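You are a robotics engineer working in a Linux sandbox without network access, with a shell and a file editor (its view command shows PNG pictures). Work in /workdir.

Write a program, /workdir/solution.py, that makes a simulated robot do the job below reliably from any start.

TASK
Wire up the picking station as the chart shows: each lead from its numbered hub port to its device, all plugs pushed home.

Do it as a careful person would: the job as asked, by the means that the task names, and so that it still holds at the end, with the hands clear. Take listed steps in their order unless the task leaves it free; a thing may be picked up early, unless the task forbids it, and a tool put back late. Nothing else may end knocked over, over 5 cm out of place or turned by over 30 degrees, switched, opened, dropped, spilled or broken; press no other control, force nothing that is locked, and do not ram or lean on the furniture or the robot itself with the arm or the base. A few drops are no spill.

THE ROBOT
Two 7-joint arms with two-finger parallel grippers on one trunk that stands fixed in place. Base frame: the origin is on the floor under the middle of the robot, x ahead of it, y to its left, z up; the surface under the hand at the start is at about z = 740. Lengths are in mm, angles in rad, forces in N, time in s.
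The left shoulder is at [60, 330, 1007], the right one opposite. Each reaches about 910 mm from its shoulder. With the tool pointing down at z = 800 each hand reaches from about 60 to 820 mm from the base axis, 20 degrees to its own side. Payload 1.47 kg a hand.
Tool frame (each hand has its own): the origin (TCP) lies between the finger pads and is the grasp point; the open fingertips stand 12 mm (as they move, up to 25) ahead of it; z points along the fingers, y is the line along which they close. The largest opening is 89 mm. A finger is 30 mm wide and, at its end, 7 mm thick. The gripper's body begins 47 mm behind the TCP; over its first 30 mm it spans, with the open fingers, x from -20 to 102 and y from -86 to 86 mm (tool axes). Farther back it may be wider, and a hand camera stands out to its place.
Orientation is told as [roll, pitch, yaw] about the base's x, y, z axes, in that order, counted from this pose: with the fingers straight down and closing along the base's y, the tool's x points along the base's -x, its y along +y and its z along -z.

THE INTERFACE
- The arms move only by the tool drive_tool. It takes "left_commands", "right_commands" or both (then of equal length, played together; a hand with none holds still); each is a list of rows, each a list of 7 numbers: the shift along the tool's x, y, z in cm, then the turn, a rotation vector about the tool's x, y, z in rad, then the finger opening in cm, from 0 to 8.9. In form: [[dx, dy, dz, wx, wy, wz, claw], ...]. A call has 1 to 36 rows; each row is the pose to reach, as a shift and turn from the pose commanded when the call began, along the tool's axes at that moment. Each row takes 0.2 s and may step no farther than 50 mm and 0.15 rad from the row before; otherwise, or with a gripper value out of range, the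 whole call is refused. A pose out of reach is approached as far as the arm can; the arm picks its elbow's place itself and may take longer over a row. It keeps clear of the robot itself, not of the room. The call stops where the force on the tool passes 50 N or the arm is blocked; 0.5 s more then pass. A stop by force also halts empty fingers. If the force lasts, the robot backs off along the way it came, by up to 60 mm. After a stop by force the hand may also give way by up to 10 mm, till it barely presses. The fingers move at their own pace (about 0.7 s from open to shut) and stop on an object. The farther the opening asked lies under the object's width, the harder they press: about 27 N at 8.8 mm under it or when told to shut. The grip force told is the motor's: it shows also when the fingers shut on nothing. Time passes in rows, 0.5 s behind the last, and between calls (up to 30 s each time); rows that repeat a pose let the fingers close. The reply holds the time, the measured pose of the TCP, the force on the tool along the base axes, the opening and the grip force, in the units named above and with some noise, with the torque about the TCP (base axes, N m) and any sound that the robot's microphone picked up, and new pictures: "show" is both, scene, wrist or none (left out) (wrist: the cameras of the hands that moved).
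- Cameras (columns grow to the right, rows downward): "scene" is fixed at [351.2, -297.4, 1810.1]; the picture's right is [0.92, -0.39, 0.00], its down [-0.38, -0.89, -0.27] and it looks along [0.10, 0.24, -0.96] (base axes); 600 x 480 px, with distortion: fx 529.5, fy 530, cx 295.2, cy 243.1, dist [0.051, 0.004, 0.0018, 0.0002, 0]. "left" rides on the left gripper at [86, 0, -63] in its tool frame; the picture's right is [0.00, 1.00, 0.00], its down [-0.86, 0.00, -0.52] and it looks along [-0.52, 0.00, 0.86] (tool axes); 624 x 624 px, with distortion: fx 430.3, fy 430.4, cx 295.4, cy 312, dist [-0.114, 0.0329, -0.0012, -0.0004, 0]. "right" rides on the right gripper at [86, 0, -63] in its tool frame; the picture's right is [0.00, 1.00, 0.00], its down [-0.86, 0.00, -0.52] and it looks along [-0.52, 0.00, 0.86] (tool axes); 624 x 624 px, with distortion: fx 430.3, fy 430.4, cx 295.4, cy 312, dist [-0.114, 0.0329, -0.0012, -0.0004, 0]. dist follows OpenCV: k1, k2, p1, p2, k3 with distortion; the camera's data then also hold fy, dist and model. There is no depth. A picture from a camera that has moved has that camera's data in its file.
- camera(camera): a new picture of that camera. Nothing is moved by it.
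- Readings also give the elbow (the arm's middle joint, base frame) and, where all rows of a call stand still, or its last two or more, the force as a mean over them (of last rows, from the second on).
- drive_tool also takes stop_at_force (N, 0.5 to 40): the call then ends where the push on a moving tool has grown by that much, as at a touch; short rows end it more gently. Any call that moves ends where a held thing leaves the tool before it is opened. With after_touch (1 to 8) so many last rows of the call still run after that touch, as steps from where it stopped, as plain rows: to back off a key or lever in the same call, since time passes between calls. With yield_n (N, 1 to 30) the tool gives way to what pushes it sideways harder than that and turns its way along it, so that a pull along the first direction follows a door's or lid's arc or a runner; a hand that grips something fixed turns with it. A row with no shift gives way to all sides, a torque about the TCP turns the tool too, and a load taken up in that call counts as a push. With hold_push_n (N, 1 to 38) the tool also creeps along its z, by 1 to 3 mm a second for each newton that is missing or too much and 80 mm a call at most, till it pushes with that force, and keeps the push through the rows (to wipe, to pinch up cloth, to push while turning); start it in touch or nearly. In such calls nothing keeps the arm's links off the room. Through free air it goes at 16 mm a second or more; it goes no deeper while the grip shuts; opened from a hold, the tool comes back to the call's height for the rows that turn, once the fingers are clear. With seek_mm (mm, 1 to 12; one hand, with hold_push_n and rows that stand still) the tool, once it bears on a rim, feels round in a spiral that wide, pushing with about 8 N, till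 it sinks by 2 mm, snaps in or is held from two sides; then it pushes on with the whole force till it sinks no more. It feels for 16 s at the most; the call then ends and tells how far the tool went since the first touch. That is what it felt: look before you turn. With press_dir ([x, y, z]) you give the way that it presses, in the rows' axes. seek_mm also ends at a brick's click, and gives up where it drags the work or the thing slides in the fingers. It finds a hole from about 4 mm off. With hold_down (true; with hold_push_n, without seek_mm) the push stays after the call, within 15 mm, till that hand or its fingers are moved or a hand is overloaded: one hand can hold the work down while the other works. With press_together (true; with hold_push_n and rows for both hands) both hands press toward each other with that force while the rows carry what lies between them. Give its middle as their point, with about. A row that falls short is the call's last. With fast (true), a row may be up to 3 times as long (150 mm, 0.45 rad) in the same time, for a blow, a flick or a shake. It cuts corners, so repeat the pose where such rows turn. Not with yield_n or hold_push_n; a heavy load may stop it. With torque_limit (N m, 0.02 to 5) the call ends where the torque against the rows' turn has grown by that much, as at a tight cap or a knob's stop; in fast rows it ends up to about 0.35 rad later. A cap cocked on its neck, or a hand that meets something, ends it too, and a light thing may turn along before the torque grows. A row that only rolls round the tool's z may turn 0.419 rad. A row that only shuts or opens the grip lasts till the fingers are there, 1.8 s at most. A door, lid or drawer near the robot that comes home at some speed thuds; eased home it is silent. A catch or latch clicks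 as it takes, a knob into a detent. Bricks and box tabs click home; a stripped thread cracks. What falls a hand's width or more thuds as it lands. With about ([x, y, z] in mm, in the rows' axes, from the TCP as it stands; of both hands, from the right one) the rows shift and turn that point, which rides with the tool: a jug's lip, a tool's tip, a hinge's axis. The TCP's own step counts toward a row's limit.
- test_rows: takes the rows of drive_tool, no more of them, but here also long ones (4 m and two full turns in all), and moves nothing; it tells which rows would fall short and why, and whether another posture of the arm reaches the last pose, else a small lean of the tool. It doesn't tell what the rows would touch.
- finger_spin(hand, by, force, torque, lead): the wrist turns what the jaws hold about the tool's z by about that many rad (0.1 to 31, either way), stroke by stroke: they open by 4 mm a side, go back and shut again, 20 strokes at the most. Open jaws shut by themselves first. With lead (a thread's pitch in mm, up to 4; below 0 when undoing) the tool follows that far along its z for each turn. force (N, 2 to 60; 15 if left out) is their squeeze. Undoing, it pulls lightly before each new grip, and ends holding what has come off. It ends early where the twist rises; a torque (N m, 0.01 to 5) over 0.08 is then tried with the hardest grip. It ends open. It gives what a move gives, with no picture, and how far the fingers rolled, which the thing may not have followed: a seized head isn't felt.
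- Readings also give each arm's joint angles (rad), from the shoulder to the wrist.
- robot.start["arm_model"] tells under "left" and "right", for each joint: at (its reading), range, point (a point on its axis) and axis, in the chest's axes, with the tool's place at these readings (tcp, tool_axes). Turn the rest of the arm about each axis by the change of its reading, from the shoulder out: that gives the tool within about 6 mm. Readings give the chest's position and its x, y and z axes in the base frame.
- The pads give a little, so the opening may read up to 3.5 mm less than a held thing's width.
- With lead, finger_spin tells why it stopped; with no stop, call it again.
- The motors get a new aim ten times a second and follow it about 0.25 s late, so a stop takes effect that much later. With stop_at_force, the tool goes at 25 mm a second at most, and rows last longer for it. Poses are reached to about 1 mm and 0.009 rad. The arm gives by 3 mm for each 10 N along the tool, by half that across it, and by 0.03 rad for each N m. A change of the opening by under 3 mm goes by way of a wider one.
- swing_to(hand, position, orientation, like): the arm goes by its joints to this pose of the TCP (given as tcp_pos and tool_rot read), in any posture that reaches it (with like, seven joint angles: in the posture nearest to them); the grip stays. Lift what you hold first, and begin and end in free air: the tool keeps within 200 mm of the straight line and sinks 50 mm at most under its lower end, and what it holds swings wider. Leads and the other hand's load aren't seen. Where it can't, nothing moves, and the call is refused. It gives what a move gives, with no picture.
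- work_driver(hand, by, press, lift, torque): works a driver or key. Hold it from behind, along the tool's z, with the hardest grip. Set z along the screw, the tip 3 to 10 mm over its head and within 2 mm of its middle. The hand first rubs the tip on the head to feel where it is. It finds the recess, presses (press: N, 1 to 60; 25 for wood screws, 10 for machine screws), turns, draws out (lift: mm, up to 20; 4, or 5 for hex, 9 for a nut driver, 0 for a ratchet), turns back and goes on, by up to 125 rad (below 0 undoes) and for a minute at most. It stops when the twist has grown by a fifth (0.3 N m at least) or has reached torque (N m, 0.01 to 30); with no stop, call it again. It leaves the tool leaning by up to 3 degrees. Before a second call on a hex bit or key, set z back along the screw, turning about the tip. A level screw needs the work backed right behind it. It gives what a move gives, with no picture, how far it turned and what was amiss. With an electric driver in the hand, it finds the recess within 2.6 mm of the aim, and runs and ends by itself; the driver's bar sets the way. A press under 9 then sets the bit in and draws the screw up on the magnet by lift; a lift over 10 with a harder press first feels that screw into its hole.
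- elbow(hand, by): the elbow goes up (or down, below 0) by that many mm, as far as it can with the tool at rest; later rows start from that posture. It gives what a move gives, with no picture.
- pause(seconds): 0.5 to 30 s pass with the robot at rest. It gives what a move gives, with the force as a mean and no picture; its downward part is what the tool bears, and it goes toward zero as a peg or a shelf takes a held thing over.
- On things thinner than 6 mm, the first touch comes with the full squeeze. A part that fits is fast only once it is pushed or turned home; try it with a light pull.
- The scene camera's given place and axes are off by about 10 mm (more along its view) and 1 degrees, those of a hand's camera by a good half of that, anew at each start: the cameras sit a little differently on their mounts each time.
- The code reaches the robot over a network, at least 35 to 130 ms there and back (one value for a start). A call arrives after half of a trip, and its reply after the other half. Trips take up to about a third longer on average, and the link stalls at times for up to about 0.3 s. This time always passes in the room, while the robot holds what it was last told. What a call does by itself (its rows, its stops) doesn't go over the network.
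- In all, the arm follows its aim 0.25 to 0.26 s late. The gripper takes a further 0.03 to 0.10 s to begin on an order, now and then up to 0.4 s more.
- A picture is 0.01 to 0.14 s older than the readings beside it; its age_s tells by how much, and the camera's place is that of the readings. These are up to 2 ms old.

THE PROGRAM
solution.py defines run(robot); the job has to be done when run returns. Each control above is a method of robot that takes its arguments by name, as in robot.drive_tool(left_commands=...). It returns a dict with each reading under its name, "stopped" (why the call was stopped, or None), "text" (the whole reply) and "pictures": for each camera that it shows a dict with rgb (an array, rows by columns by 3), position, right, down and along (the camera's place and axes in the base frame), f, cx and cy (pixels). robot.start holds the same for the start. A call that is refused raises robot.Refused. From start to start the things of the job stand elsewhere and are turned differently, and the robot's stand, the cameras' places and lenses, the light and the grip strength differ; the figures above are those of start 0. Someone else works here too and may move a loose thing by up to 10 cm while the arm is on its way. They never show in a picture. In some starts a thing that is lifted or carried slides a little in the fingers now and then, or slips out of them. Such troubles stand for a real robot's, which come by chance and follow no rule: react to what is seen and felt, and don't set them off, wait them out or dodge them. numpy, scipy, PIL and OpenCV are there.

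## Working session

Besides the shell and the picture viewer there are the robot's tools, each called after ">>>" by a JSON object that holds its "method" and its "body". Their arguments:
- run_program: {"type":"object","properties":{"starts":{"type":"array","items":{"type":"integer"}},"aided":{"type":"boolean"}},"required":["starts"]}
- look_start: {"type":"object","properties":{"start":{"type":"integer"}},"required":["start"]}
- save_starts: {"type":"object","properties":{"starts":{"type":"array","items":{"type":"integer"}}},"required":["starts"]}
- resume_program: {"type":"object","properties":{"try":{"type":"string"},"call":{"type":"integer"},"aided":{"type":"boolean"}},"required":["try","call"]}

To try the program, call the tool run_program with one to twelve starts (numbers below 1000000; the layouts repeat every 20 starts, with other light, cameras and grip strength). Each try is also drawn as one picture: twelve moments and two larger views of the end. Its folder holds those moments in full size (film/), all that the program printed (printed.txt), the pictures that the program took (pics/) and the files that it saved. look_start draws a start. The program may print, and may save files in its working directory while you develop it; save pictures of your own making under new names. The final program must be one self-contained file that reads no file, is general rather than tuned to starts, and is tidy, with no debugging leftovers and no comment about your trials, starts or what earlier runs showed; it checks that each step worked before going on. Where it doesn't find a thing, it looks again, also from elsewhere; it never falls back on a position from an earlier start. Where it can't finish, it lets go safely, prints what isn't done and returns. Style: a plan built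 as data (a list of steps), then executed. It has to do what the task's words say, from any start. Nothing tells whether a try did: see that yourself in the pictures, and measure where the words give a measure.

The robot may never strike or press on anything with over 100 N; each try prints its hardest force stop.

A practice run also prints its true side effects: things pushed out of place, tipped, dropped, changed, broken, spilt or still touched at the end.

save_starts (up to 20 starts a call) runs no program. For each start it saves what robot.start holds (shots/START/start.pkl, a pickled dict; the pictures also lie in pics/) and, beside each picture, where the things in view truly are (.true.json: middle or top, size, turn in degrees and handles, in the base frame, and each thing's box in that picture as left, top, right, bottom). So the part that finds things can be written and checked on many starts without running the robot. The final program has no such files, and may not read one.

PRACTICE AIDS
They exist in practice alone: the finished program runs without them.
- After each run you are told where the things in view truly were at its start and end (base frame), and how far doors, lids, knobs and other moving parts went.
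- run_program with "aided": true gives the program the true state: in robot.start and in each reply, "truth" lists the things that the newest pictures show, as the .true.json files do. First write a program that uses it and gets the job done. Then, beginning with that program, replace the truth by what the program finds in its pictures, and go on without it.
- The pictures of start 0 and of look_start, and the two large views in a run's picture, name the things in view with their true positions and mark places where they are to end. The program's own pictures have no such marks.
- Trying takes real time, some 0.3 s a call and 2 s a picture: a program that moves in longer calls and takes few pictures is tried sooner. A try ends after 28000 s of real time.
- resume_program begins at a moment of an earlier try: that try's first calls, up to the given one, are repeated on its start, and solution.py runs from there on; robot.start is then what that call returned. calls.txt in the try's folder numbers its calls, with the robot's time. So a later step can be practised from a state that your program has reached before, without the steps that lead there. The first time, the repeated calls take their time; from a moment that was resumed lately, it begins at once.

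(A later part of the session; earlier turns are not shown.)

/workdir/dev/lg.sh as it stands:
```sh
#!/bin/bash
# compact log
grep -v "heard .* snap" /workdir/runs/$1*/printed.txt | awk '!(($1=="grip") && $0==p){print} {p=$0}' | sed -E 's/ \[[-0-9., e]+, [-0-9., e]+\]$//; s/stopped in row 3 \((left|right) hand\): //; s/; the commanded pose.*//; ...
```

>>> {"method": "run_program", "body": {"starts": [72,66,73,75,79,61]}}

```text
start 72: the program ran to its end; ended at 1192 s after 490 calls; force stops 0; side effects: none; picture: runs/017_start72/film.png
truly, at the start (base frame, mm): blue lead middle [376.0, 194.0, 742.0]; blue plug middle [285.0, 114.0, 746.0], turned 144.0 degrees; blue plug middle [320.0, 87.0, 746.0], turned 142.0 degrees; red lead middle [389.0, 268.0, 745.0]; red plug middle [426.0, 151.0, 747.0], turned -152.0 degrees; red plug middle [476.0, 183.0, 747.0], turned -146.0 degrees; green lead middle [378.0, -100.0, 742.0]; green plug middle [322.0, -211.0, 746.0], turned 169.0 degrees; green plug middle [377.0, -224.0, 747.0], turned 167.0 degrees; orange lead middle [402.0, -118.0, 743.0]; orange plug middle [421.0, 2.0, 747.0], turned -20.0 degrees; orange plug middle [461.0, -15.0, 746.0], turned -23.0 degrees; white lead middle [281.0, -419.0, 742.0]; white plug middle [296.0, -296.0, 746.0], turned -17.0 degrees; white plug middle [338.0, -310.0, 746.0], turned -17.0 degrees; yellow lead middle [422.0, -426.0, 742.0]
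truly, at the end (base frame, mm): blue lead middle [471.0, 132.0, 772.0]; blue plug middle [530.0, -31.0, 785.0], turned -90.0 degrees; blue plug middle [530.0, 284.0, 785.0], turned -86.0 degrees; red lead middle [431.0, 132.0, 758.0]; red plug middle [531.0, 15.0, 785.0], turned -90.0 degrees; red plug middle [531.0, 195.0, 785.0], turned -90.0 degrees; green lead middle [497.0, -27.0, 772.0]; green plug middle [532.0, 104.0, 785.0], turned -87.0 degrees; green plug middle [532.0, -77.0, 785.0], turned 90.0 degrees; orange lead middle [461.0, -180.0, 771.0]; orange plug middle [530.0, -169.0, 785.0], turned -92.0 degrees; orange plug middle [530.0, -305.0, 785.0], turned -90.0 degrees; white lead middle [437.0, -258.0, 764.0]; white plug middle [533.0, -123.0, 785.0], turned -90.0 degrees; white plug middle [533.0, -395.0, 785.0], turned -91.0 degrees; yellow lead middle [438.0, -350.0, 762.0]
plug's sides
  overview #406 gr[-163.3, 104.3, 6.5]r0.00p0.00h136m0.14
  overview #407 gr[-162.6, 103.6, 6.5]r0.00p0.00h134m0.22
  overview #409 gr[-163.4, 103.6, 6.5]r0.00p0.00h135m0.25
  overview #411 
  overview #413 
  overview #414 
  close #419 gr[-161.0, 103.7, 9.8]r-0.49p0.03h137m0.08
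  followed 419 {} 42.1
  grip HUB 3 left sides -6.5 27.0 [386.85   0.16 771.02   0.     0.03   2.39] 2.37 5.66 True
  gripped [-0.75 -1.36  0.58 -0.   -0.   -0.  ] 21.0 [-0.03  0.02  0.43]
green lead: the fingers shut to 21 mm, not on the plug's sides
  overview #430 gr[-163.4, 103.7, 6.5]r0.00p0.00h136m0.14
  overview #431 gr[-163.3, 103.3, 6.5]r0.00p0.00h133m0.21
  overview #433 gr[-164.1, 103.4, 6.5]r0.00p0.00h134m0.25
  overview #435 
  overview #437 
  overview #438 
  close #443 gr[-161.4, 103.4, 9.8]r-0.48p0.02h137m0.09
  followed 443 {} 42.4
  grip HUB 3 right sides -6.5 22 [391.69   5.25 770.86  -0.35  -0.02  -0.76] 3.15 6.2 True
green lead: the fingers did not get down beside the plug
  overview #452 gr[-165.4, 102.3, 6.5]r0.00p0.00h137m0.15
  overview #453 gr[-165.4, 102.0, 6.5]r0.00p0.00h135m0.22
  overview #455 gr[-166.0, 102.0, 6.5]r0.00p0.00h136m0.25 gr[-158.1, 90.2, 6.5]r0.00p0.00h-71m0.44
  overview #457 
  overview #459 
  overview #460 
  close #465 gr[-163.6, 102.1, 9.7]r-0.47p0.03h138m0.09
  followed 465 {} 41.2
  grip HUB 3 right sides -6.5 27.0 [378.92  -7.32 771.79   0.35  -0.03  -0.73] 2.76 5.85 True
  gripped [-0.52  0.02  0.01  0.    0.    0.  ] 18.3 [ 0.02  0.33 -0.01]
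  in hand 475 [ -5.98 -23.41   0.01   3.14] [-0.37 -0.39 -0.6   0.02] perp -0.7 [0.24] [0.19]
  in hand 479 [ -5.98 -23.41   0.01   3.14] [1.83 0.08 1.91 0.04] perp 2.6 [0.4] [0.34]
  pushed [ 0.22 -0.43 -1.64  0.   -0.02  0.  ] [ 2.6  0.5 -2.5] None True
   heard 481 snap
  sought [ 3.62 -0.13 -0.34  0.01 -0.06  0.  ] [-8.76 -1.55  0.21] snap stopped in row 3 (right hand): it sank and bears again, or is held from two sides; the commanded pose is now the measured one
== inspect () call 483 t 1172.6
  inspect BIN CAMERA -0.2 485
  inspect GRIPPER DRIVE -0.2 485
  inspect ARM LINK -0.2 485
  inspect HUB 1 -0.2 487
  inspect HUB 2 -0.2 487
  inspect HUB 3 0.0 487
  inspect HUB 6 -0.2 488
  inspect HUB 5 0.0 488
  inspect HUB 4 0.2 488
  inspect SIGNAL LAMP -0.5 489
  inspect FORCE SENSOR -0.2 489
  inspect WRIST CAMERA -0.2 489
== inspect () call 489 t 1190.1
== inspect () call 489 t 1190.1
== inspect () call 489 t 1190.1
== park () call 489 t 1190.1
== end () call 490 t 1192.0

start 66: the program ran to its end; ended at 2644 s after 1228 calls; force stops 0; side effects: none; picture: runs/017_start66/film.png
truly, at the start (base frame, mm): blue lead middle [292.0, 169.0, 744.0]; blue plug middle [233.0, 60.0, 746.0], turned 158.0 degrees; blue plug middle [260.0, 60.0, 746.0], turned 153.0 degrees; red lead middle [353.0, 234.0, 743.0]; red plug middle [335.0, 115.0, 747.0], turned 180.0 degrees; red plug middle [372.0, 116.0, 746.0], turned 180.0 degrees; green lead middle [230.0, -113.0, 742.0]; green plug middle [249.0, -234.0, 746.0], turned -161.0 degrees; green plug middle [291.0, -220.0, 746.0], turned -161.0 degrees; orange lead middle [332.0, -197.0, 742.0]; orange plug middle [333.0, -74.0, 746.0], turned -26.0 degrees; orange plug middle [373.0, -93.0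, 746.0], turned -26.0 degrees; white lead middle [312.0, -444.0, 742.0]; white plug middle [266.0, -329.0, 746.0], turned 11.0 degrees; white plug middle [310.0, -321.0, 746.0], turned 11.0 degrees; yellow lead middle [422.0, -388.0, 742.0]
truly, at the end (base frame, mm): blue lead middle [388.0, 204.0, 766.0]; blue plug middle [243.0, 224.0, 748.0], turned 58.0 degrees; blue plug middle [480.0, 284.0, 784.0], turned -88.0 degrees; red lead middle [418.0, 150.0, 765.0]; red plug middle [480.0, 16.0, 785.0], turned -92.0 degrees; red plug middle [481.0, 195.0, 785.0], turned -90.0 degrees; green lead middle [371.0, 16.0, 763.0]; green plug middle [483.0, -77.0, 785.0], turned -90.0 degrees; green plug middle [482.0, 105.0, 785.0], turned -90.0 degrees; orange lead middle [370.0, -253.0, 763.0]; orange plug middle [481.0, -169.0, 785.0], turned -90.0 degrees; orange plug middle [481.0, -305.0, 785.0], turned -90.0 degrees; white lead middle [386.0, -259.0, 770.0]; white plug middle [483.0, -123.0, 785.0], turned -90.0 degrees; white plug middle [483.0, -395.0, 785.0], turned -90.0 degrees; yellow lead middle [388.0, -354.0, 763.0]
-2m0.34
  overview #1152 bl[-252.8, 318.4, 6.5]r0.00p0.00h165m0.34
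  overview #1153 bl[-253.4, 319.4, 6.5]r0.00p0.00h164m0.35
  overview #1155 
  overview #1156 
  overview #1157 
  close #1161 bl[-250.0, 319.8, 8.2]r-1.56p-0.01h163m0.13
  followed 1161 {} 25.2
  grip HUB 2 left boot -31 12 [277.69 209.71 768.28   0.    -0.18   2.85] 11.54 24.54 False
  gripped [-0.09  0.89  0.42  0.    0.    0.  ] 7.6 [0.15 0.4  0.07]
  in hand 1167 [ 30.15 -26.05   0.17  -0.  ] [ 0.81  0.02  1.24 -0.04] perp 1.4 [0.43] [0.39]
  lay aside at [-239.98  319.78    6.5 ] 2.8454117543930386 0
  overview #1174 bl[-247.1, 322.2, 6.5]r0.00p0.00h-4m0.35
  overview #1175 bl[-250.5, 320.3, 6.5]r0.00p0.00h165m0.32
  close #1178 bl[-247.5, 323.2, 8.4]r1.53p-0.01h163m0.10
  followed 1178 {} 28.9
  grip HUB 2 left boot -31 12 [279.19 221.26 769.14   0.35  -0.01   2.84] 13.19 27.69 False
  gripped [ 0.01  0.64  0.26 -0.   -0.   -0.  ] 7.5 [ 0.16 -0.24  0.07]
  in hand 1185 [ 30.77 -22.77   0.     0.  ] [ 0.72 -0.01  2.8  -0.07] perp 2.5 [0.43] [0.41]
  lay aside at [-237.48  323.13    6.5 ] 2.8426447080598956 0
  overview #1192 bl[-250.6, 325.8, 6.5]r0.00p0.00h162m0.33
  overview #1193 bl[-250.1, 325.7, 6.5]r0.00p0.00h160m0.32
  close #1196 bl[-246.9, 328.6, 8.4]r1.54p-0.01h159m0.13
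  followed 1196 {} 28.7
  grip HUB 2 left boot -31 12 [279.57 224.47 769.13   0.35  -0.01   2.77] 11.25 27.25 False
  gripped [-0.37  0.83 -0.13 -0.   -0.    0.  ] 7.5 [ 0.09 -0.01  0.28]
  in hand 1202 [ 30.36 -22.34  -0.    -0.  ] [-0.44  0.11 -0.26  0.05] perp -0.5 [0.43] [0.42]
  lay aside at [-236.88  318.63    6.5 ] 2.771277064499581 0
  overview #1209 bl[-242.3, 317.4, 6.5]r0.00p0.00h161m0.34
  overview #1210 bl[-242.3, 317.2, 6.5]r0.00p0.00h160m0.31
  close #1213 bl[-238.9, 320.1, 8.4]r1.53p-0.01h159m0.13
  followed 1213 {} 29.9
  grip HUB 2 left boot -31 12 [286.22 212.6  768.27   0.2   -0.01   2.77] 12.04 29.54 False
  gripped [ 0.68  0.   -0.27 -0.    0.   -0.  ] 2.9 [-0.03  0.13  0.07]
blue lead: the fingers shut to 3 mm, not on the plug's boot
== inspect () call 1222 t 2628.0
  inspect BIN CAMERA 1.0 1223
  inspect ARM LINK 0.2 1223
  inspect GRIPPER DRIVE 0.5 1223
  inspect HUB 1 -0.5 1225
  inspect HUB 3 -1.0 1225
  inspect HUB 6 -1.0 1226
  inspect HUB 5 -0.8 1226
  inspect HUB 4 -1.0 1226
  inspect SIGNAL LAMP -0.5 1227
  inspect FORCE SENSOR -0.2 1227
  inspect WRIST CAMERA -0.5 1227
== park () call 1227 t 2642.2
== end () call 1228 t 2644.0
Not done: the blue lead is not plugged into HUB 2

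start 73: the program ran to its end; ended at 1099 s after 461 calls; force stops 1, the hardest at 50 N; side effects: none; picture: runs/017_start73/film.png
truly, at the start (base frame, mm): blue lead middle [344.0, 272.0, 742.0]; blue plug middle [303.0, 159.0, 746.0], turned 171.0 degrees; blue plug middle [347.0, 152.0, 746.0], turned 171.0 degrees; red lead middle [499.0, 260.0, 742.0]; red plug middle [475.0, 141.0, 746.0], turned 179.0 degrees; red plug middle [519.0, 141.0, 746.0], turned 179.0 degrees; green lead middle [309.0, 32.0, 742.0]; green plug middle [273.0, -85.0, 746.0], turned 173.0 degrees; green plug middle [317.0, -91.0, 746.0], turned 173.0 degrees; orange lead middle [462.0, -144.0, 742.0]; orange plug middle [468.0, -24.0, 746.0], turned -14.0 degrees; orange plug middle [511.0, -34.0, 746.0], turned -13.0 degrees; white lead middle [282.0, -377.0, 742.0]; white plug middle [313.0, -258.0, 746.0], turned -25.0 degrees; white plug middle [353.0, -277.0, 746.0], turned -25.0 degrees; yellow lead middle [503.0, -313.0, 742.0]
truly, at the end (base frame, mm): blue lead middle [450.0, 177.0, 772.0]; blue plug middle [530.0, 19.0, 785.0], turned -90.0 degrees; blue plug middle [530.0, 335.0, 785.0], turned -90.0 degrees; red lead middle [422.0, 155.0, 761.0]; red plug middle [531.0, 65.0, 785.0], turned -90.0 degrees; red plug middle [531.0, 245.0, 785.0], turned -90.0 degrees; green lead middle [421.0, 65.0, 764.0]; green plug middle [532.0, -27.0, 785.0], turned -90.0 degrees; green plug middle [532.0, 155.0, 785.0], turned -90.0 degrees; orange lead middle [445.0, -204.0, 764.0]; orange plug middle [530.0, -119.0, 784.0], turned -88.0 degrees; orange plug middle [531.0, -254.0, 785.0], turned -90.0 degrees; white lead middle [445.0, -224.0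, 770.0]; white plug middle [533.0, -73.0, 785.0], turned -90.0 degrees; white plug middle [532.0, -345.0, 785.0], turned -90.0 degrees; yellow lead middle [439.0, -222.0, 755.0]
8  0.22 -0.33  0.   -0.    0.  ] 7.4 [-0.12  0.31  0.2 ]
  in hand 398 [-30.6  -16.18  -0.17   3.14] [-0.51 -0.77  1.11 -0.02] perp 0.4 [0.32] [0.11]
  lay aside at [-172.61  -12.98    6.5 ] 1.1915195945856376 0
  overview #405 or[-186.8, -0.4, 6.5]r0.00p0.00h115m0.14
  close #408 or[-185.5, -0.2, 6.5]r0.00p0.00h114m0.11
  grip WRIST CAMERA right sides -6.5 27.0 [360.84 -55.49 767.55   0.     0.    -1.15] 1.1 2.44 True
  swing right [ 379.9  -509.9  1081.1     0.      0.     -3.14] [-2.39  0.73  2.28  2.05 -0.54  1.61  0.01]
  gripped [ 0.26 -0.21  0.05  0.   -0.01  0.  ] 16.9 [-0.19  0.16  0.09]
  in hand 418 [ -6.9  -21.01  -0.     3.14] [-0.52 -0.17  0.86  0.07] perp 0.2 [0.14] [0.11]
  in hand 422 [ -6.9  -21.01  -0.     3.14] [ 2.02 -0.07  0.19  0.04] perp 1.5 [0.24] [0.15]
   heard 423 snap
  pushed [ 2.02 -0.43  0.    0.   -0.01  0.  ] [-16.81  -1.06   7.72] snap True
== inspect () call 425 t 1016.8
  inspect BIN CAMERA -0.2 427
  inspect GRIPPER DRIVE 0.0 427
  inspect ARM LINK -0.5 427
  inspect HUB 1 -0.8 428
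  inspect HUB 2 -0.5 428
  inspect HUB 3 -0.8 428
  inspect HUB 6 1.8 430
  inspect HUB 5 1.0 430
  inspect HUB 4 2.0 430
  inspect FORCE SENSOR 1.0 431
  inspect WRIST CAMERA -0.2 431
== make_room ('yellow',) call 431 t 1032.7
  room #432 
== wire ('yellow', ('HUB 6', 'SIGNAL LAMP')) call 432 t 1034.2
  overview #433 ye[-15.7, -100.3, 6.5]r0.00p0.00h-129m0.42
  overview #434 
  overview #435 ye[-16.2, -101.8, 6.5]r0.00p0.00h50m0.32
  close #438 ye[-15.6, -101.5, 6.5]r0.00p0.00h50m0.31
  followed 438 {'white': [213, 376], 'orange': [129, 352]} 42.7
no hand gets at the yellow plug
== wire ('yellow', ('HUB 6', 'SIGNAL LAMP')) call 439 t 1049.4
  overview #440 ye[-16.0, -100.6, 6.5]r0.00p0.00h53m0.37
  overview #441 
  overview #442 ye[-13.0, -98.4, 6.5]r0.00p0.00h48m0.32
  close #445 ye[-15.7, -101.4, 6.5]r0.00p0.00h50m0.32
  followed 445 {'white': [213, 373], 'orange': [129, 348]} 42.0
no hand gets at the yellow plug
== inspect () call 446 t 1066.6
  inspect BIN CAMERA -0.5 447
  inspect GRIPPER DRIVE 0.0 447
  inspect ARM LINK -0.5 447
  inspect HUB 1 -0.5 448
  inspect HUB 2 -0.2 448
  inspect HUB 3 -0.5 448
  inspect HUB 6 1.8 450
  inspect HUB 5 1.2 450
  inspect HUB 4 2.2 450
  pressed again HUB 4 True [ 1.8  -0.13 -0.55  0.01 -0.01  0.  ] [-16.    -3.52   4.82]
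  inspect FORCE SENSOR 1.0 460
  inspect WRIST CAMERA -0.5 460
== park () call 460 t 1096.7
== end () call 461 t 1098.8
Not done: the yellow lead is not plugged into SIGNAL LAMP

start 75: the program ran to its end; ended at 1085 s after 446 calls; force stops 0; side effects: wr green lead a on the floor; wr green lead b on the floor; picture: runs/017_start75/film.png
truly, at the start (base frame, mm): blue lead middle [407.0, 239.0, 742.0]; blue plug middle [369.0, 125.0, 746.0], turned 172.0 degrees; blue plug middle [413.0, 119.0, 746.0], turned 172.0 degrees; red lead middle [518.0, 211.0, 742.0]; red plug middle [536.0, 91.0, 746.0], turned -161.0 degrees; red plug middle [578.0, 106.0, 746.0], turned -161.0 degrees; green lead middle [444.0, 23.0, 742.0]; green plug middle [376.0, -79.0, 746.0], turned 157.0 degrees; green plug middle [417.0, -97.0, 746.0], turned 157.0 degrees; orange lead middle [515.0, -166.0, 742.0]; orange plug middle [539.0, -45.0, 746.0], turned -37.0 degrees; orange plug middle [574.0, -72.0, 746.0], turned -37.0 degrees; white lead middle [475.0, -342.0, 742.0]; white plug middle [423.0, -230.0, 746.0], turned 15.0 degrees; white plug middle [466.0, -219.0, 746.0], turned 14.0 degrees; yellow lead middle [501.0, -452.0, 743.0]
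truly, at the end (base frame, mm): blue lead middle [550.0, 127.0, 772.0]; blue plug middle [630.0, 285.0, 785.0], turned -90.0 degrees; red lead middle [522.0, 106.0, 761.0]; red plug middle [631.0, 195.0, 785.0], turned -90.0 degrees; green lead middle [295.0, -224.0, 53.0]; green plug middle [380.0, -314.0, 6.0], turned 32.0 degrees; orange lead middle [520.0, -253.0, 762.0]; white lead middle [536.0, -259.0, 768.0]; yellow lead middle [538.0, -350.0, 763.0]
ew #329 
  overview #330 
  overview #331 
  overview #333 
  overview #335 
  overview #337 
  overview #339 
no loose green plug was found
== inspect () call 340 t 802.2
  inspect BIN CAMERA -1.0 341
  inspect GRIPPER DRIVE -1.0 341
  inspect HUB 1 0.2 343
  inspect HUB 2 0.2 343
  inspect HUB 6 0.5 344
  inspect HUB 5 0.5 344
  inspect HUB 4 0.2 344
  inspect SIGNAL LAMP 0.0 345
  inspect FORCE SENSOR 0.8 345
  inspect WRIST CAMERA 0.0 345
== make_room ('green',) call 345 t 816.8
  room #347 
== wire ('green', ('HUB 3', 'ARM LINK')) call 347 t 822.8
  overview #349 
  overview #350 
  overview #352 
  overview #354 
  overview #356 
  overview #358 
  overview #359 
  overview #360 
  overview #362 
  overview #364 
  overview #366 
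  overview #368 
no loose green plug was found
== wire ('green', ('HUB 3', 'ARM LINK')) call 369 t 878.3
  overview #370 
  overview #371 
  overview #373 
  overview #375 
  overview #377 
  overview #379 
  overview #380 
  overview #381 
  overview #383 
  overview #385 
  overview #387 
  overview #389 
no loose green plug was found
== inspect () call 390 t 931.5
  inspect BIN CAMERA -1.0 391
  inspect GRIPPER DRIVE -0.8 391
  inspect HUB 1 0.2 393
  inspect HUB 2 0.2 393
  inspect HUB 6 0.2 394
  inspect HUB 5 0.2 394
  inspect HUB 4 0.2 394
  inspect SIGNAL LAMP -0.2 395
  inspect FORCE SENSOR 0.2 395
  inspect WRIST CAMERA 0.2 395
== make_room ('green',) call 395 t 945.4
  room #397 
== wire ('green', ('HUB 3', 'ARM LINK')) call 397 t 951.9
  overview #399 
  overview #400 
  overview #402 
  overview #404 
  overview #406 
  overview #408 
  overview #409 
  overview #410 
  overview #412 
  overview #414 
  overview #416 
  overview #418 
no loose green plug was found
== wire ('green', ('HUB 3', 'ARM LINK')) call 419 t 1010.1
  overview #420 
  overview #421 
  overview #423 
  overview #425 
  overview #427 
  overview #429 
  overview #430 
  overview #431 
  overview #433 
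  overview #435 
  overview #437 
  overview #439 
no loose green plug was found
== inspect () call 440 t 1067.7
  inspect BIN CAMERA -0.8 441
  inspect GRIPPER DRIVE -0.5 441
  inspect HUB 1 0.0 443
  inspect HUB 2 0.0 443
  inspect HUB 6 0.2 444
  inspect HUB 5 0.2 444
  inspect HUB 4 0.2 444
  inspect SIGNAL LAMP 0.2 445
  inspect FORCE SENSOR 0.8 445
  inspect WRIST CAMERA 0.5 445
== park () call 445 t 1082.5
== end () call 446 t 1084.5
Not done: the green lead is not plugged into HUB 3
Not done: the green lead is not plugged into ARM LINK

start 79: the program ran to its end; ended at 1651 s after 688 calls; force stops 0; side effects: none; picture: runs/017_start79/film.png
truly, at the start (base frame, mm): blue lead middle [312.0, 251.0, 742.0]; blue plug middle [314.0, 130.0, 746.0], turned -169.0 degrees; blue plug middle [357.0, 139.0, 746.0], turned -169.0 degrees; red lead middle [379.0, 157.0, 743.0]; red plug middle [404.0, 36.0, 746.0], turned -144.0 degrees; red plug middle [439.0, 62.0, 746.0], turned -144.0 degrees; green lead middle [332.0, -117.0, 742.0]; green plug middle [308.0, -237.0, 746.0], turned 179.0 degrees; green plug middle [352.0, -238.0, 746.0], turned 179.0 degrees; orange lead middle [407.0, -167.0, 742.0]; orange plug middle [408.0, -45.0, 746.0], turned -15.0 degrees; orange plug middle [451.0, -57.0, 746.0], turned -15.0 degrees; white lead middle [348.0, -465.0, 742.0]; white plug middle [318.0, -346.0, 746.0], turned 4.0 degrees; white plug middle [362.0, -342.0, 746.0], turned 4.0 degrees; yellow lead middle [518.0, -397.0, 742.0]
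truly, at the end (base frame, mm): blue lead middle [450.0, 77.0, 772.0]; blue plug middle [530.0, -81.0, 785.0], turned -90.0 degrees; blue plug middle [530.0, 235.0, 785.0], turned -90.0 degrees; red lead middle [424.0, 66.0, 762.0]; red plug middle [531.0, -35.0, 785.0], turned -90.0 degrees; red plug middle [531.0, 145.0, 785.0], turned -90.0 degrees; green lead middle [421.0, -34.0, 764.0]; green plug middle [532.0, -127.0, 785.0], turned -90.0 degrees; green plug middle [532.0, 55.0, 785.0], turned -90.0 degrees; orange lead middle [429.0, -266.0, 763.0]; orange plug middle [530.0, -219.0, 785.0], turned -90.0 degrees; orange plug middle [530.0, -355.0, 785.0], turned -90.0 degrees; white lead middle [478.0, -335.0, 790.0]; white plug middle [533.0, -173.0, 785.0], turned -59.0 degrees; white plug middle [533.0, -445.0, 785.0], turned -90.0 degrees; yellow lead middle [461.0, -375.0, 769.0]
 622 {} 30.9
  grip HUB 4 right boot -31 12 [ 425.82 -512.98  769.32    0.     -0.03    1.93] 2.05 6.05 False
  gripped [ 0.18 -0.12  0.48 -0.   -0.    0.  ] 0.8 [-0.1  -0.14  0.53]
white lead: the fingers shut to 1 mm, not on the plug's boot
  overview #631 wh[-152.4, -415.8, 6.5]r0.00p0.00h-121m0.29
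  close #634 wh[-153.2, -415.9, 10.2]r-0.36p-0.08h-124m0.27
  followed 635 None 50.0
  grip HUB 4 right sides -6.5 27.0 [ 394.85 -559.05  770.8    -0.      0.08    0.98] 1.1 2.5 True
  gripped [-0.25 -0.15  0.9   0.   -0.    0.  ] 12.9 [-0.12  0.1  -0.1 ]
  in hand 640 [ -6.17 -21.88  -0.     3.14] [-1.36  0.06 -0.41  0.1 ] perp -1.2 [0.52] [0.46]
  in hand 644 [ -6.17 -21.88  -0.     3.14] [0.18 0.08 0.64 0.03] perp 0.6 [0.64] [0.6]
  pushed [-8.96  0.15 -1.65 -0.   -0.02  0.01] [-2.3 -0.8 -0.7] None True
  sought [-0.36 -0.25  4.15 -0.01 -0.03  0.01] [-8.01 -0.82  0.48] None stopped in row 3 (right hand): it sank and bears again, or is held from two sides; the commanded pose is now the measured one
white lead: the plug did not go into HUB 4
  overview #656 wh[-153.9, -403.5, 6.5]r0.00p0.00h-97m0.37
  overview #657 wh[-155.6, -402.8, 6.5]r0.00p0.00h-102m0.36
  overview #659 wh[-154.3, -403.4, 6.5]r0.00p0.00h-98m0.39
  overview #660 
  overview #662 
  overview #663 
  close #667 wh[-149.2, -402.8, 15.7]r0.17p0.63h-122m0.19
  followed 668 None 50.0
  grip HUB 4 right sides -6.5 27.0 [ 391.76 -556.86  778.19    0.     -0.5     1.01] 1.16 2.89 True
  gripped [ 0.44 -0.34 -0.69  0.    0.    0.  ] 13.2 [0.03 0.1  0.07]
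  in hand 673 [ -6.04 -21.29   0.13   3.14] [ 0.79  0.04  0.12 -0.03] perp 0.6 [0.47] [0.42]
  in hand 677 [ -6.04 -21.29   0.13   3.14] [ 1.33  0.04  1.21 -0.02] perp 1.8 [0.61] [0.51]
  pushed [-2.41  0.15 -0.56  0.   -0.01  0.  ] [-0.9 -1.3  0.8] None True
   heard 679 snap
  sought [ 3.99  0.05  2.04 -0.01 -0.08 -0.  ] [-8.1  -0.59  0.56] snap stopped in row 3 (right hand): it sank and bears again, or is held from two sides; the commanded pose is now the measured one
== inspect () call 681 t 1632.3
  inspect BIN CAMERA 0.0 683
  inspect GRIPPER DRIVE 0.5 683
  inspect ARM LINK 0.2 683
  inspect HUB 1 -1.0 685
  inspect HUB 2 -0.8 685
  inspect HUB 3 -1.0 685
  inspect HUB 6 -1.0 686
  inspect HUB 5 -1.2 686
  inspect HUB 4 -1.5 686
  inspect WRIST CAMERA -1.2 687
  inspect FORCE SENSOR -1.0 687
  inspect SIGNAL LAMP -1.2 687
== inspect () call 687 t 1648.6
== inspect () call 687 t 1648.6
== park () call 687 t 1648.6
== end () call 688 t 1650.6

start 61: the program ran to its end; ended at 695 s after 291 calls; force stops 0; side effects: none; picture: runs/017_start61/film.png
truly, at the start (base frame, mm): blue lead middle [406.0, 312.0, 742.0]; blue plug middle [412.0, 192.0, 746.0], turned -167.0 degrees; blue plug middle [455.0, 202.0, 746.0], turned -167.0 degrees; red lead middle [522.0, 253.0, 742.0]; red plug middle [558.0, 138.0, 746.0], turned -152.0 degrees; red plug middle [596.0, 158.0, 746.0], turned -152.0 degrees; green lead middle [471.0, -48.0, 742.0]; green plug middle [425.0, -155.0, 746.0], turned 155.0 degrees; green plug middle [465.0, -173.0, 746.0], turned 155.0 degrees; orange lead middle [521.0, -113.0, 742.0]; orange plug middle [509.0, 9.0, 746.0], turned -12.0 degrees; orange plug middle [552.0, 0.0, 746.0], turned -12.0 degrees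; white lead middle [422.0, -364.0, 742.0]; white plug middle [371.0, -252.0, 746.0], turned 14.0 degrees; white plug middle [414.0, -241.0, 746.0], turned 14.0 degrees; yellow lead middle [558.0, -336.0, 742.0]
truly, at the end (base frame, mm): blue lead middle [549.0, 177.0, 771.0]; blue plug middle [630.0, 19.0, 784.0], turned -90.0 degrees; blue plug middle [630.0, 335.0, 785.0], turned -89.0 degrees; red lead middle [522.0, 155.0, 761.0]; red plug middle [631.0, 65.0, 785.0], turned -90.0 degrees; red plug middle [631.0, 245.0, 785.0], turned -90.0 degrees; green lead middle [522.0, 58.0, 764.0]; green plug middle [632.0, -26.0, 785.0], turned -90.0 degrees; green plug middle [632.0, 155.0, 785.0], turned -90.0 degrees; orange lead middle [518.0, -195.0, 761.0]; orange plug middle [630.0, -119.0, 784.0], turned -90.0 degrees; orange plug middle [631.0, -255.0, 785.0], turned -90.0 degrees; white lead middle [536.0, -209.0, 768.0]; white plug middle [633.0, -73.0, 785.0], turned -90.0 degrees; white plug middle [633.0, -345.0, 785.0], turned -90.0 degrees; yellow lead middle [538.0, -301.0, 762.0]
 close #223 bl[-229.2, 241.6, 6.5]r0.00p0.00h-90m0.13
  followed 223 {} 7.9
  grip HUB 2 left sides -6.5 27.0 [414.48 198.06 767.67   0.     0.     1.57] 1.01 2.92 True
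  gripped [-0.78  0.04  0.33  0.    0.   -0.  ] 17.3 [-0.09  0.09  0.29]
  in hand 231 [ -6.54 -21.33   0.    -3.14] [-0.    0.31 -1.24  0.  ] perp -0.9 [0.16] [0.07]
  in hand 234 [ -6.54 -21.33   0.    -3.14] [-0.44 -0.08 -0.85 -0.06] perp -0.9 [0.43] [0.37]
   heard 235 snap
  pushed [ 0.14 -0.01 -0.4   0.   -0.01 -0.  ] [-0.6  1.4  0.2] snap True
== make_room ('green',) call 237 t 553.5
  room #238 
== wire ('green', ('HUB 3', 'ARM LINK')) call 238 t 555.1
  swing left [ 377.3   507.8  1079.7     0.      0.      3.15] [ 0.8  -0.78 -0.87  2.06 -0.57  1.63  0.06]
  overview #242 gr[-232.0, -31.6, 6.5]r0.00p0.00h-3m0.13 gr[-245.5, -68.2, 6.5]r0.00p0.00h-19m0.18
  close #245 gr[-231.5, -32.1, 6.5]r0.00p0.00h-3m0.11 gr[-243.7, -69.0, 6.5]r0.00p0.00h-19m0.14
  followed 245 {} 21.9
  grip ARM LINK left sides -6.5 27.0 [406.03 -81.66 770.47   0.     0.     3.08] 1.74 3.47 True
  gripped [ 0.07  0.06  0.13  0.    0.   -0.  ] 17.1 [0.07 0.   0.39]
  in hand 254 [ -6.36 -23.94   0.    -3.14] [-0.34 -0.39 -0.84  0.01] perp -0.8 [0.23] [0.15]
  in hand 258 [ -6.36 -23.94   0.    -3.14] [-0.96 -0.4  -1.46 -0.01] perp -1.7 [0.27] [0.21]
   heard 259 snap
  pushed [-0.39 -0.19 -0.2   0.   -0.01 -0.  ] [-4.4 -0.9  0.2] snap True
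  overview #263 gr[-200.7, -67.2, 6.5]r0.00p0.00h-107m0.14
  close #266 gr[-201.0, -67.3, 6.5]r0.00p0.00h-106m0.11
  followed 268 {} 12.6
  grip HUB 3 right sides -6.5 27.0 [ 444.79 -110.97  767.67    0.      0.      1.29] 1.22 3.12 True
  gripped [-0.49 -0.13 -0.07  0.    0.    0.  ] 17.2 [ 0.14  0.22 -0.07]
  in hand 277 [ -6.24 -20.93   0.     3.14] [ 0.07  0.75 -0.65  0.04] perp -0.4 [0.33] [0.14]
  in hand 281 [ -6.24 -20.93   0.     3.14] [0.04 0.02 0.27 0.02] perp 0.2 [0.36] [0.35]
   heard 282 snap
  pushed [ 1.29  0.44  0.1   0.   -0.    0.  ] [-1.  -1.   2.1] snap True
== inspect () call 284 t 675.1
  inspect BIN CAMERA -0.2 286
  inspect GRIPPER DRIVE -0.2 286
  inspect ARM LINK -0.5 286
  inspect HUB 1 -0.2 287
  inspect HUB 2 0.2 287
  inspect HUB 3 -0.2 287
  inspect HUB 6 0.2 289
  inspect HUB 5 0.8 289
  inspect HUB 4 0.5 289
  inspect SIGNAL LAMP 0.2 290
  inspect FORCE SENSOR 0.0 290
  inspect WRIST CAMERA -0.2 290
== inspect () call 290 t 692.9
== inspect () call 290 t 692.9
== inspect () call 290 t 692.9
== park () call 290 t 692.9
== end () call 291 t 695.2
```

```bash
cd /workdir/dev; ./lg.sh 017_start75 170 | grep -v "in hand\|gripped\|inspect" | head -120
```

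```text
== measure_station () call 0 t 0.0
station 6.999303454505442
 swing left [ 378.7 507.5 1077.7 0. 0. 3.14] [ 2.09 0.43 -2.71 2.1 0.18 1.44 -0.68]
calibration [644.83 -99.02 739.38 0. 0. -1.63] 0.28 [ 0.27 2.05 2.69 0.63 6.56 -9.68] [3.74 7.42 1.37 1.75 3.26 7.73]
calibration [644.85 -98.99 739.34 0. 0. -1.51] 0.27 [ 0.28 2.02 2.75 0.58 6.53 -9.81] [3.62 7.18 1.39 0.71 3.9 7.9 ]
 table 740.1 [-0.1 0.1 -0.3] [ 555.4 -279. 765.1 0. 0. -1.57]
calibration [644.62 -99.06 740.05 0. 0. -0.03] 0.03 [ 0.58 2.38 1.74 1.26 5.69 -11.18] [3.77 7.65 1. 0.32 2.86 5.69]
== make_room ('yellow',) call 27 t 73.3
 room #28 gr[-268.6, 23.0]h-111m0.19 gr[-228.3, 5.7]h-112m0.19 wh[-179.1, -120.7]h104m0.12 wh[-221.7, -131.8]h104m0.15
== wire ('yellow', ('HUB 6', 'SIGNAL LAMP')) call 28 t 78.8
 overview #29 ye[-79.9, -247.5]h67m0.12 ye[-115.3, -235.7]h66m0.15
 close #32 ye[-80.0, -248.6]h67m0.10 ye[-115.4, -236.9]h66m0.13
 grip SIGNAL LAMP right sides -6.5 27.0 [ 560.5 -357.37 770.01 0. 0.17 -1.97] 1.86 3.57 True
 pushed [ 0.9 -0.74 0.1 -0.01 -0. -0. ] [-3.7 -1.3 0.6] snap True
 overview #46 ye[-114.2, -235.6]h64m0.14
 close #49 ye[-114.4, -236.5]h64m0.12
 grip HUB 6 right sides -6.5 27.0 [ 527.37 -341.27 767.55 0. 0. -2.03] 1.43 3.12 True
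 pushed [ 0.1 -0.78 -0.1 0. -0. 0. ] [-1.5 0.2 1.1] snap True
== wire ('white', ('FORCE SENSOR',)) call 64 t 150.4
 overview #65 wh[-178.8, -120.6]h103m0.14 wh[-221.2, -131.8]h103m0.15
 close #68 wh[-179.5, -120.4]h104m0.09 wh[-221.9, -131.6]h104m0.10
 grip FORCE SENSOR right sides -6.5 27.0 [ 466.69 -225.76 770.35 0. 0. -1.32] 3.09 4.75 True
 pushed [ 2.72 -0.87 -0.2 -0. -0.02 -0. ] [-0.9 -0.6 -0.2] snap True
== make_room ('orange',) call 81 t 189.8
 room #82 gr[-227.9, 6.3]h-115m0.14 gr[-268.2, 23.5]h-115m0.16 wh[-222.0, -134.6]h90m0.17
 close #85 wh[-222.5, -134.4]h92m0.07
 grip HUB 4 right sides -6.5 27.0 [ 422.39 -240.16 767.55 0. 0. -1.53] 0.99 0.99 False
 lay aside at [-242.47 -74.44 6.5 ] 1.6083453473932277 0
 room #99 gr[-227.9, 5.7]h-114m0.14 gr[-268.2, 23.0]h-114m0.14 wh[-241.8, -75.1]h95m0.18
== wire ('orange', ('HUB 5', 'WRIST CAMERA')) call 99 t 222.4
 overview #101 or[-70.5, 29.3]h53m0.11 or[-105.5, 55.7]h54m0.13
 close #104 or[-70.8, 28.9]h52m0.11 or[-105.9, 55.4]h54m0.12
 grip WRIST CAMERA right sides -6.5 27.0 [567.62 -78.43 768.03 0. 0.17 -2.23] 1.89 3.55 True
 pushed [ 1.82 -0.38 -0.1 0. -0.01 0. ] [-1.2 -0.3 0.8] snap True
 overview #118 or[-105.5, 56.0]h55m0.13
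 close #121 or[-105.7, 55.1]h54m0.11
 grip HUB 5 right sides -6.5 27.0 [535.11 -49.51 767.55 0. 0. -2.2 ] 1.59 3.31 True
 pushed [ 1.14 -0.28 0.4 -0. -0. -0. ] [-3.4 -0.4 0.4] snap True
== make_room ('white',) call 135 t 300.8
 room #136 gr[-228.1, 6.3]h-115m0.14 gr[-268.4, 23.9]h-116m0.18
== wire ('white', ('HUB 4', 'FORCE SENSOR')) call 136 t 302.7
 overview #137 wh[-242.0, -74.8]h96m0.17
 close #140 wh[-242.5, -74.8]h97m0.08
 followed 140 {} 14.6
 grip HUB 4 right sides -6.5 27.0 [ 402.9 -180.62 767.55 0. 0. -1.45] 0.99 2.77 True
 pushed [ 2.41 -0.43 0.4 -0. -0.01 -0. ] [-1.2 -0.4 -0.6] snap True
== wire ('blue', ('BIN CAMERA',)) call 156 t 344.8
 swing right [ 381.4 -509.1 1081.6 -0. -0. -3.14] [ 1.87 0.47 -2.55 2.07 0.26 1.48 -0.76]
 overview #159 bl[-231.3, 219.2]h-99m0.14 bl[-274.9, 225.1]h-101m0.17
 close #162 bl[-231.4, 218.6]h-97m0.11 bl[-275.0, 224.2]h-98m0.12
 followed 162 {} 12.7
 grip BIN CAMERA left sides -6.5 27.0 [414.06 125.65 767.55 0. 0. 1.44] 1.11 2.77 True
 pushed [-0.57 -0.35 0. -0.01 -0.01 -0. ] [-1.3 0.5 0.3] snap True
== make_room ('red',) call 177 t 397.0
 room #178 bl[-273.8, 224.5]h-106m0.16 gr[-226.0, 5.7]h-116m0.18 gr[-266.8, 22.2]h-117m0.18
== wire ('red', ('HUB 1', 'GRIPPER DRIVE')) call 178 t 399.0
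 overview #179 re[-66.2, 206.3]h-71m0.13 re[-107.5, 191.8]h-72m0.15
 close #182 re[-66.2, 206.0]h-70m0.11 re[-107.7, 191.4]h-71m0.12
 followed 182 {} 10.6
 grip GRIPPER DRIVE left sides -6.5 27.0 [575.02 116.16 768.03 0. 0.17 1.92] 1.9 3.6 True
 pushed [-0.57 -0.29 -0.2 0. -0.01 0. ] [-0.7 -0.7 1. ] snap True
 overview #196 re[-108.1, 191.4]h-67m0.16
 close #199 re[-108.2, 191.5]h-65m0.11
 followed 199 {} 8.9
 grip HUB 1 left sides -6.5 27.0 [533.7 98.02 767.55 0. 0. 2. ] 1.51 3.43 True
 pushed [-0.09 -0.57 0.5 -0. -0.01 0. ] [-1.6 0. 0.8] snap True
== make_room ('blue',) call 214 t 467.6
 room #215 gr[-267.0, 23.1]h-117m0.14 gr[-226.1, 6.5]h-115m0.18
== wire ('blue', ('HUB 2', 'BIN CAMERA')) call 215 t 469.4
 overview #216 bl[-273.7, 224.4]h-106m0.15
 close #219 bl[-273.8, 224.2]h-104m0.12
 followed 219 {} 8.4
 grip HUB 2 left sides -6.5 27.0 [372.42 131.12 767.55 0. 0. 1.32] 0.98 2.98 True
 pushed [-0.64 -0.51 0.1 0. -0.01 0. ] [-0.8 0.5 -0.8] snap True
== make_room ('green',) call 231 t 509.6
 room #232 
== wire ('green', ('HUB 3', 'ARM LINK')) call 232 t 511.4
 overview #233 gr[-266.8, 23.3]h-116m0.15 gr[-226.4, 6.0]h-115m0.16
 close #237 gr[-227.7, 5.9]h-113m0.09 gr[-268.2, 22.9]h-113m0.14
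 followed 237 {'red': [188, 269], 'orange': [189]} 18.7
 tug 189 right [-209.44 168.42 25.6 ] [-358.06 -38.75 39.6 ] -1.8130313838689744
 pinched [-0.39 0.05 0.95 -0. 0. 0.01] 2.8 [ 0.13 -0.23 -0.04]
 tugged [-0.16 1.41 0.15 0.01 0. -0. ] 2.8 [-0.4 -0.5 0.6]
 heard 245 thud, thud
 swing right [ 376.7 -511.3 1082. 0. 0. -3.15] [-2.55 0.64 2.35 2.07 -0.44 1.55 -0.08]
 overview #249 
 overview #250 
 overview #252 
 overview #254 
 overview #256 
 overview #258 
 overview #259 
 overview #260 
 overview #262 
 overview #264 
 overview #266 
 overview #268 
no loose green plug was found
== wire ('green', ('HUB 3', 'ARM LINK')) call 269 t 611.4
 overview #270 
 overview #271 
 overview #273 
 overview #275 
 overview #277 
 overview #279 
 overview #280 
 overview #281 
 overview #283 
 overview #285 
 overview #287 
 overview #289 
no loose green plug was found
== make_room ('green',) call 295 t 683.5
 room #297 
== wire ('green', ('HUB 3', 'ARM LINK')) call 297 t 689.9
 overview #299 
 overview #300 
 overview #302 
 overview #304 
 overview #306 
```

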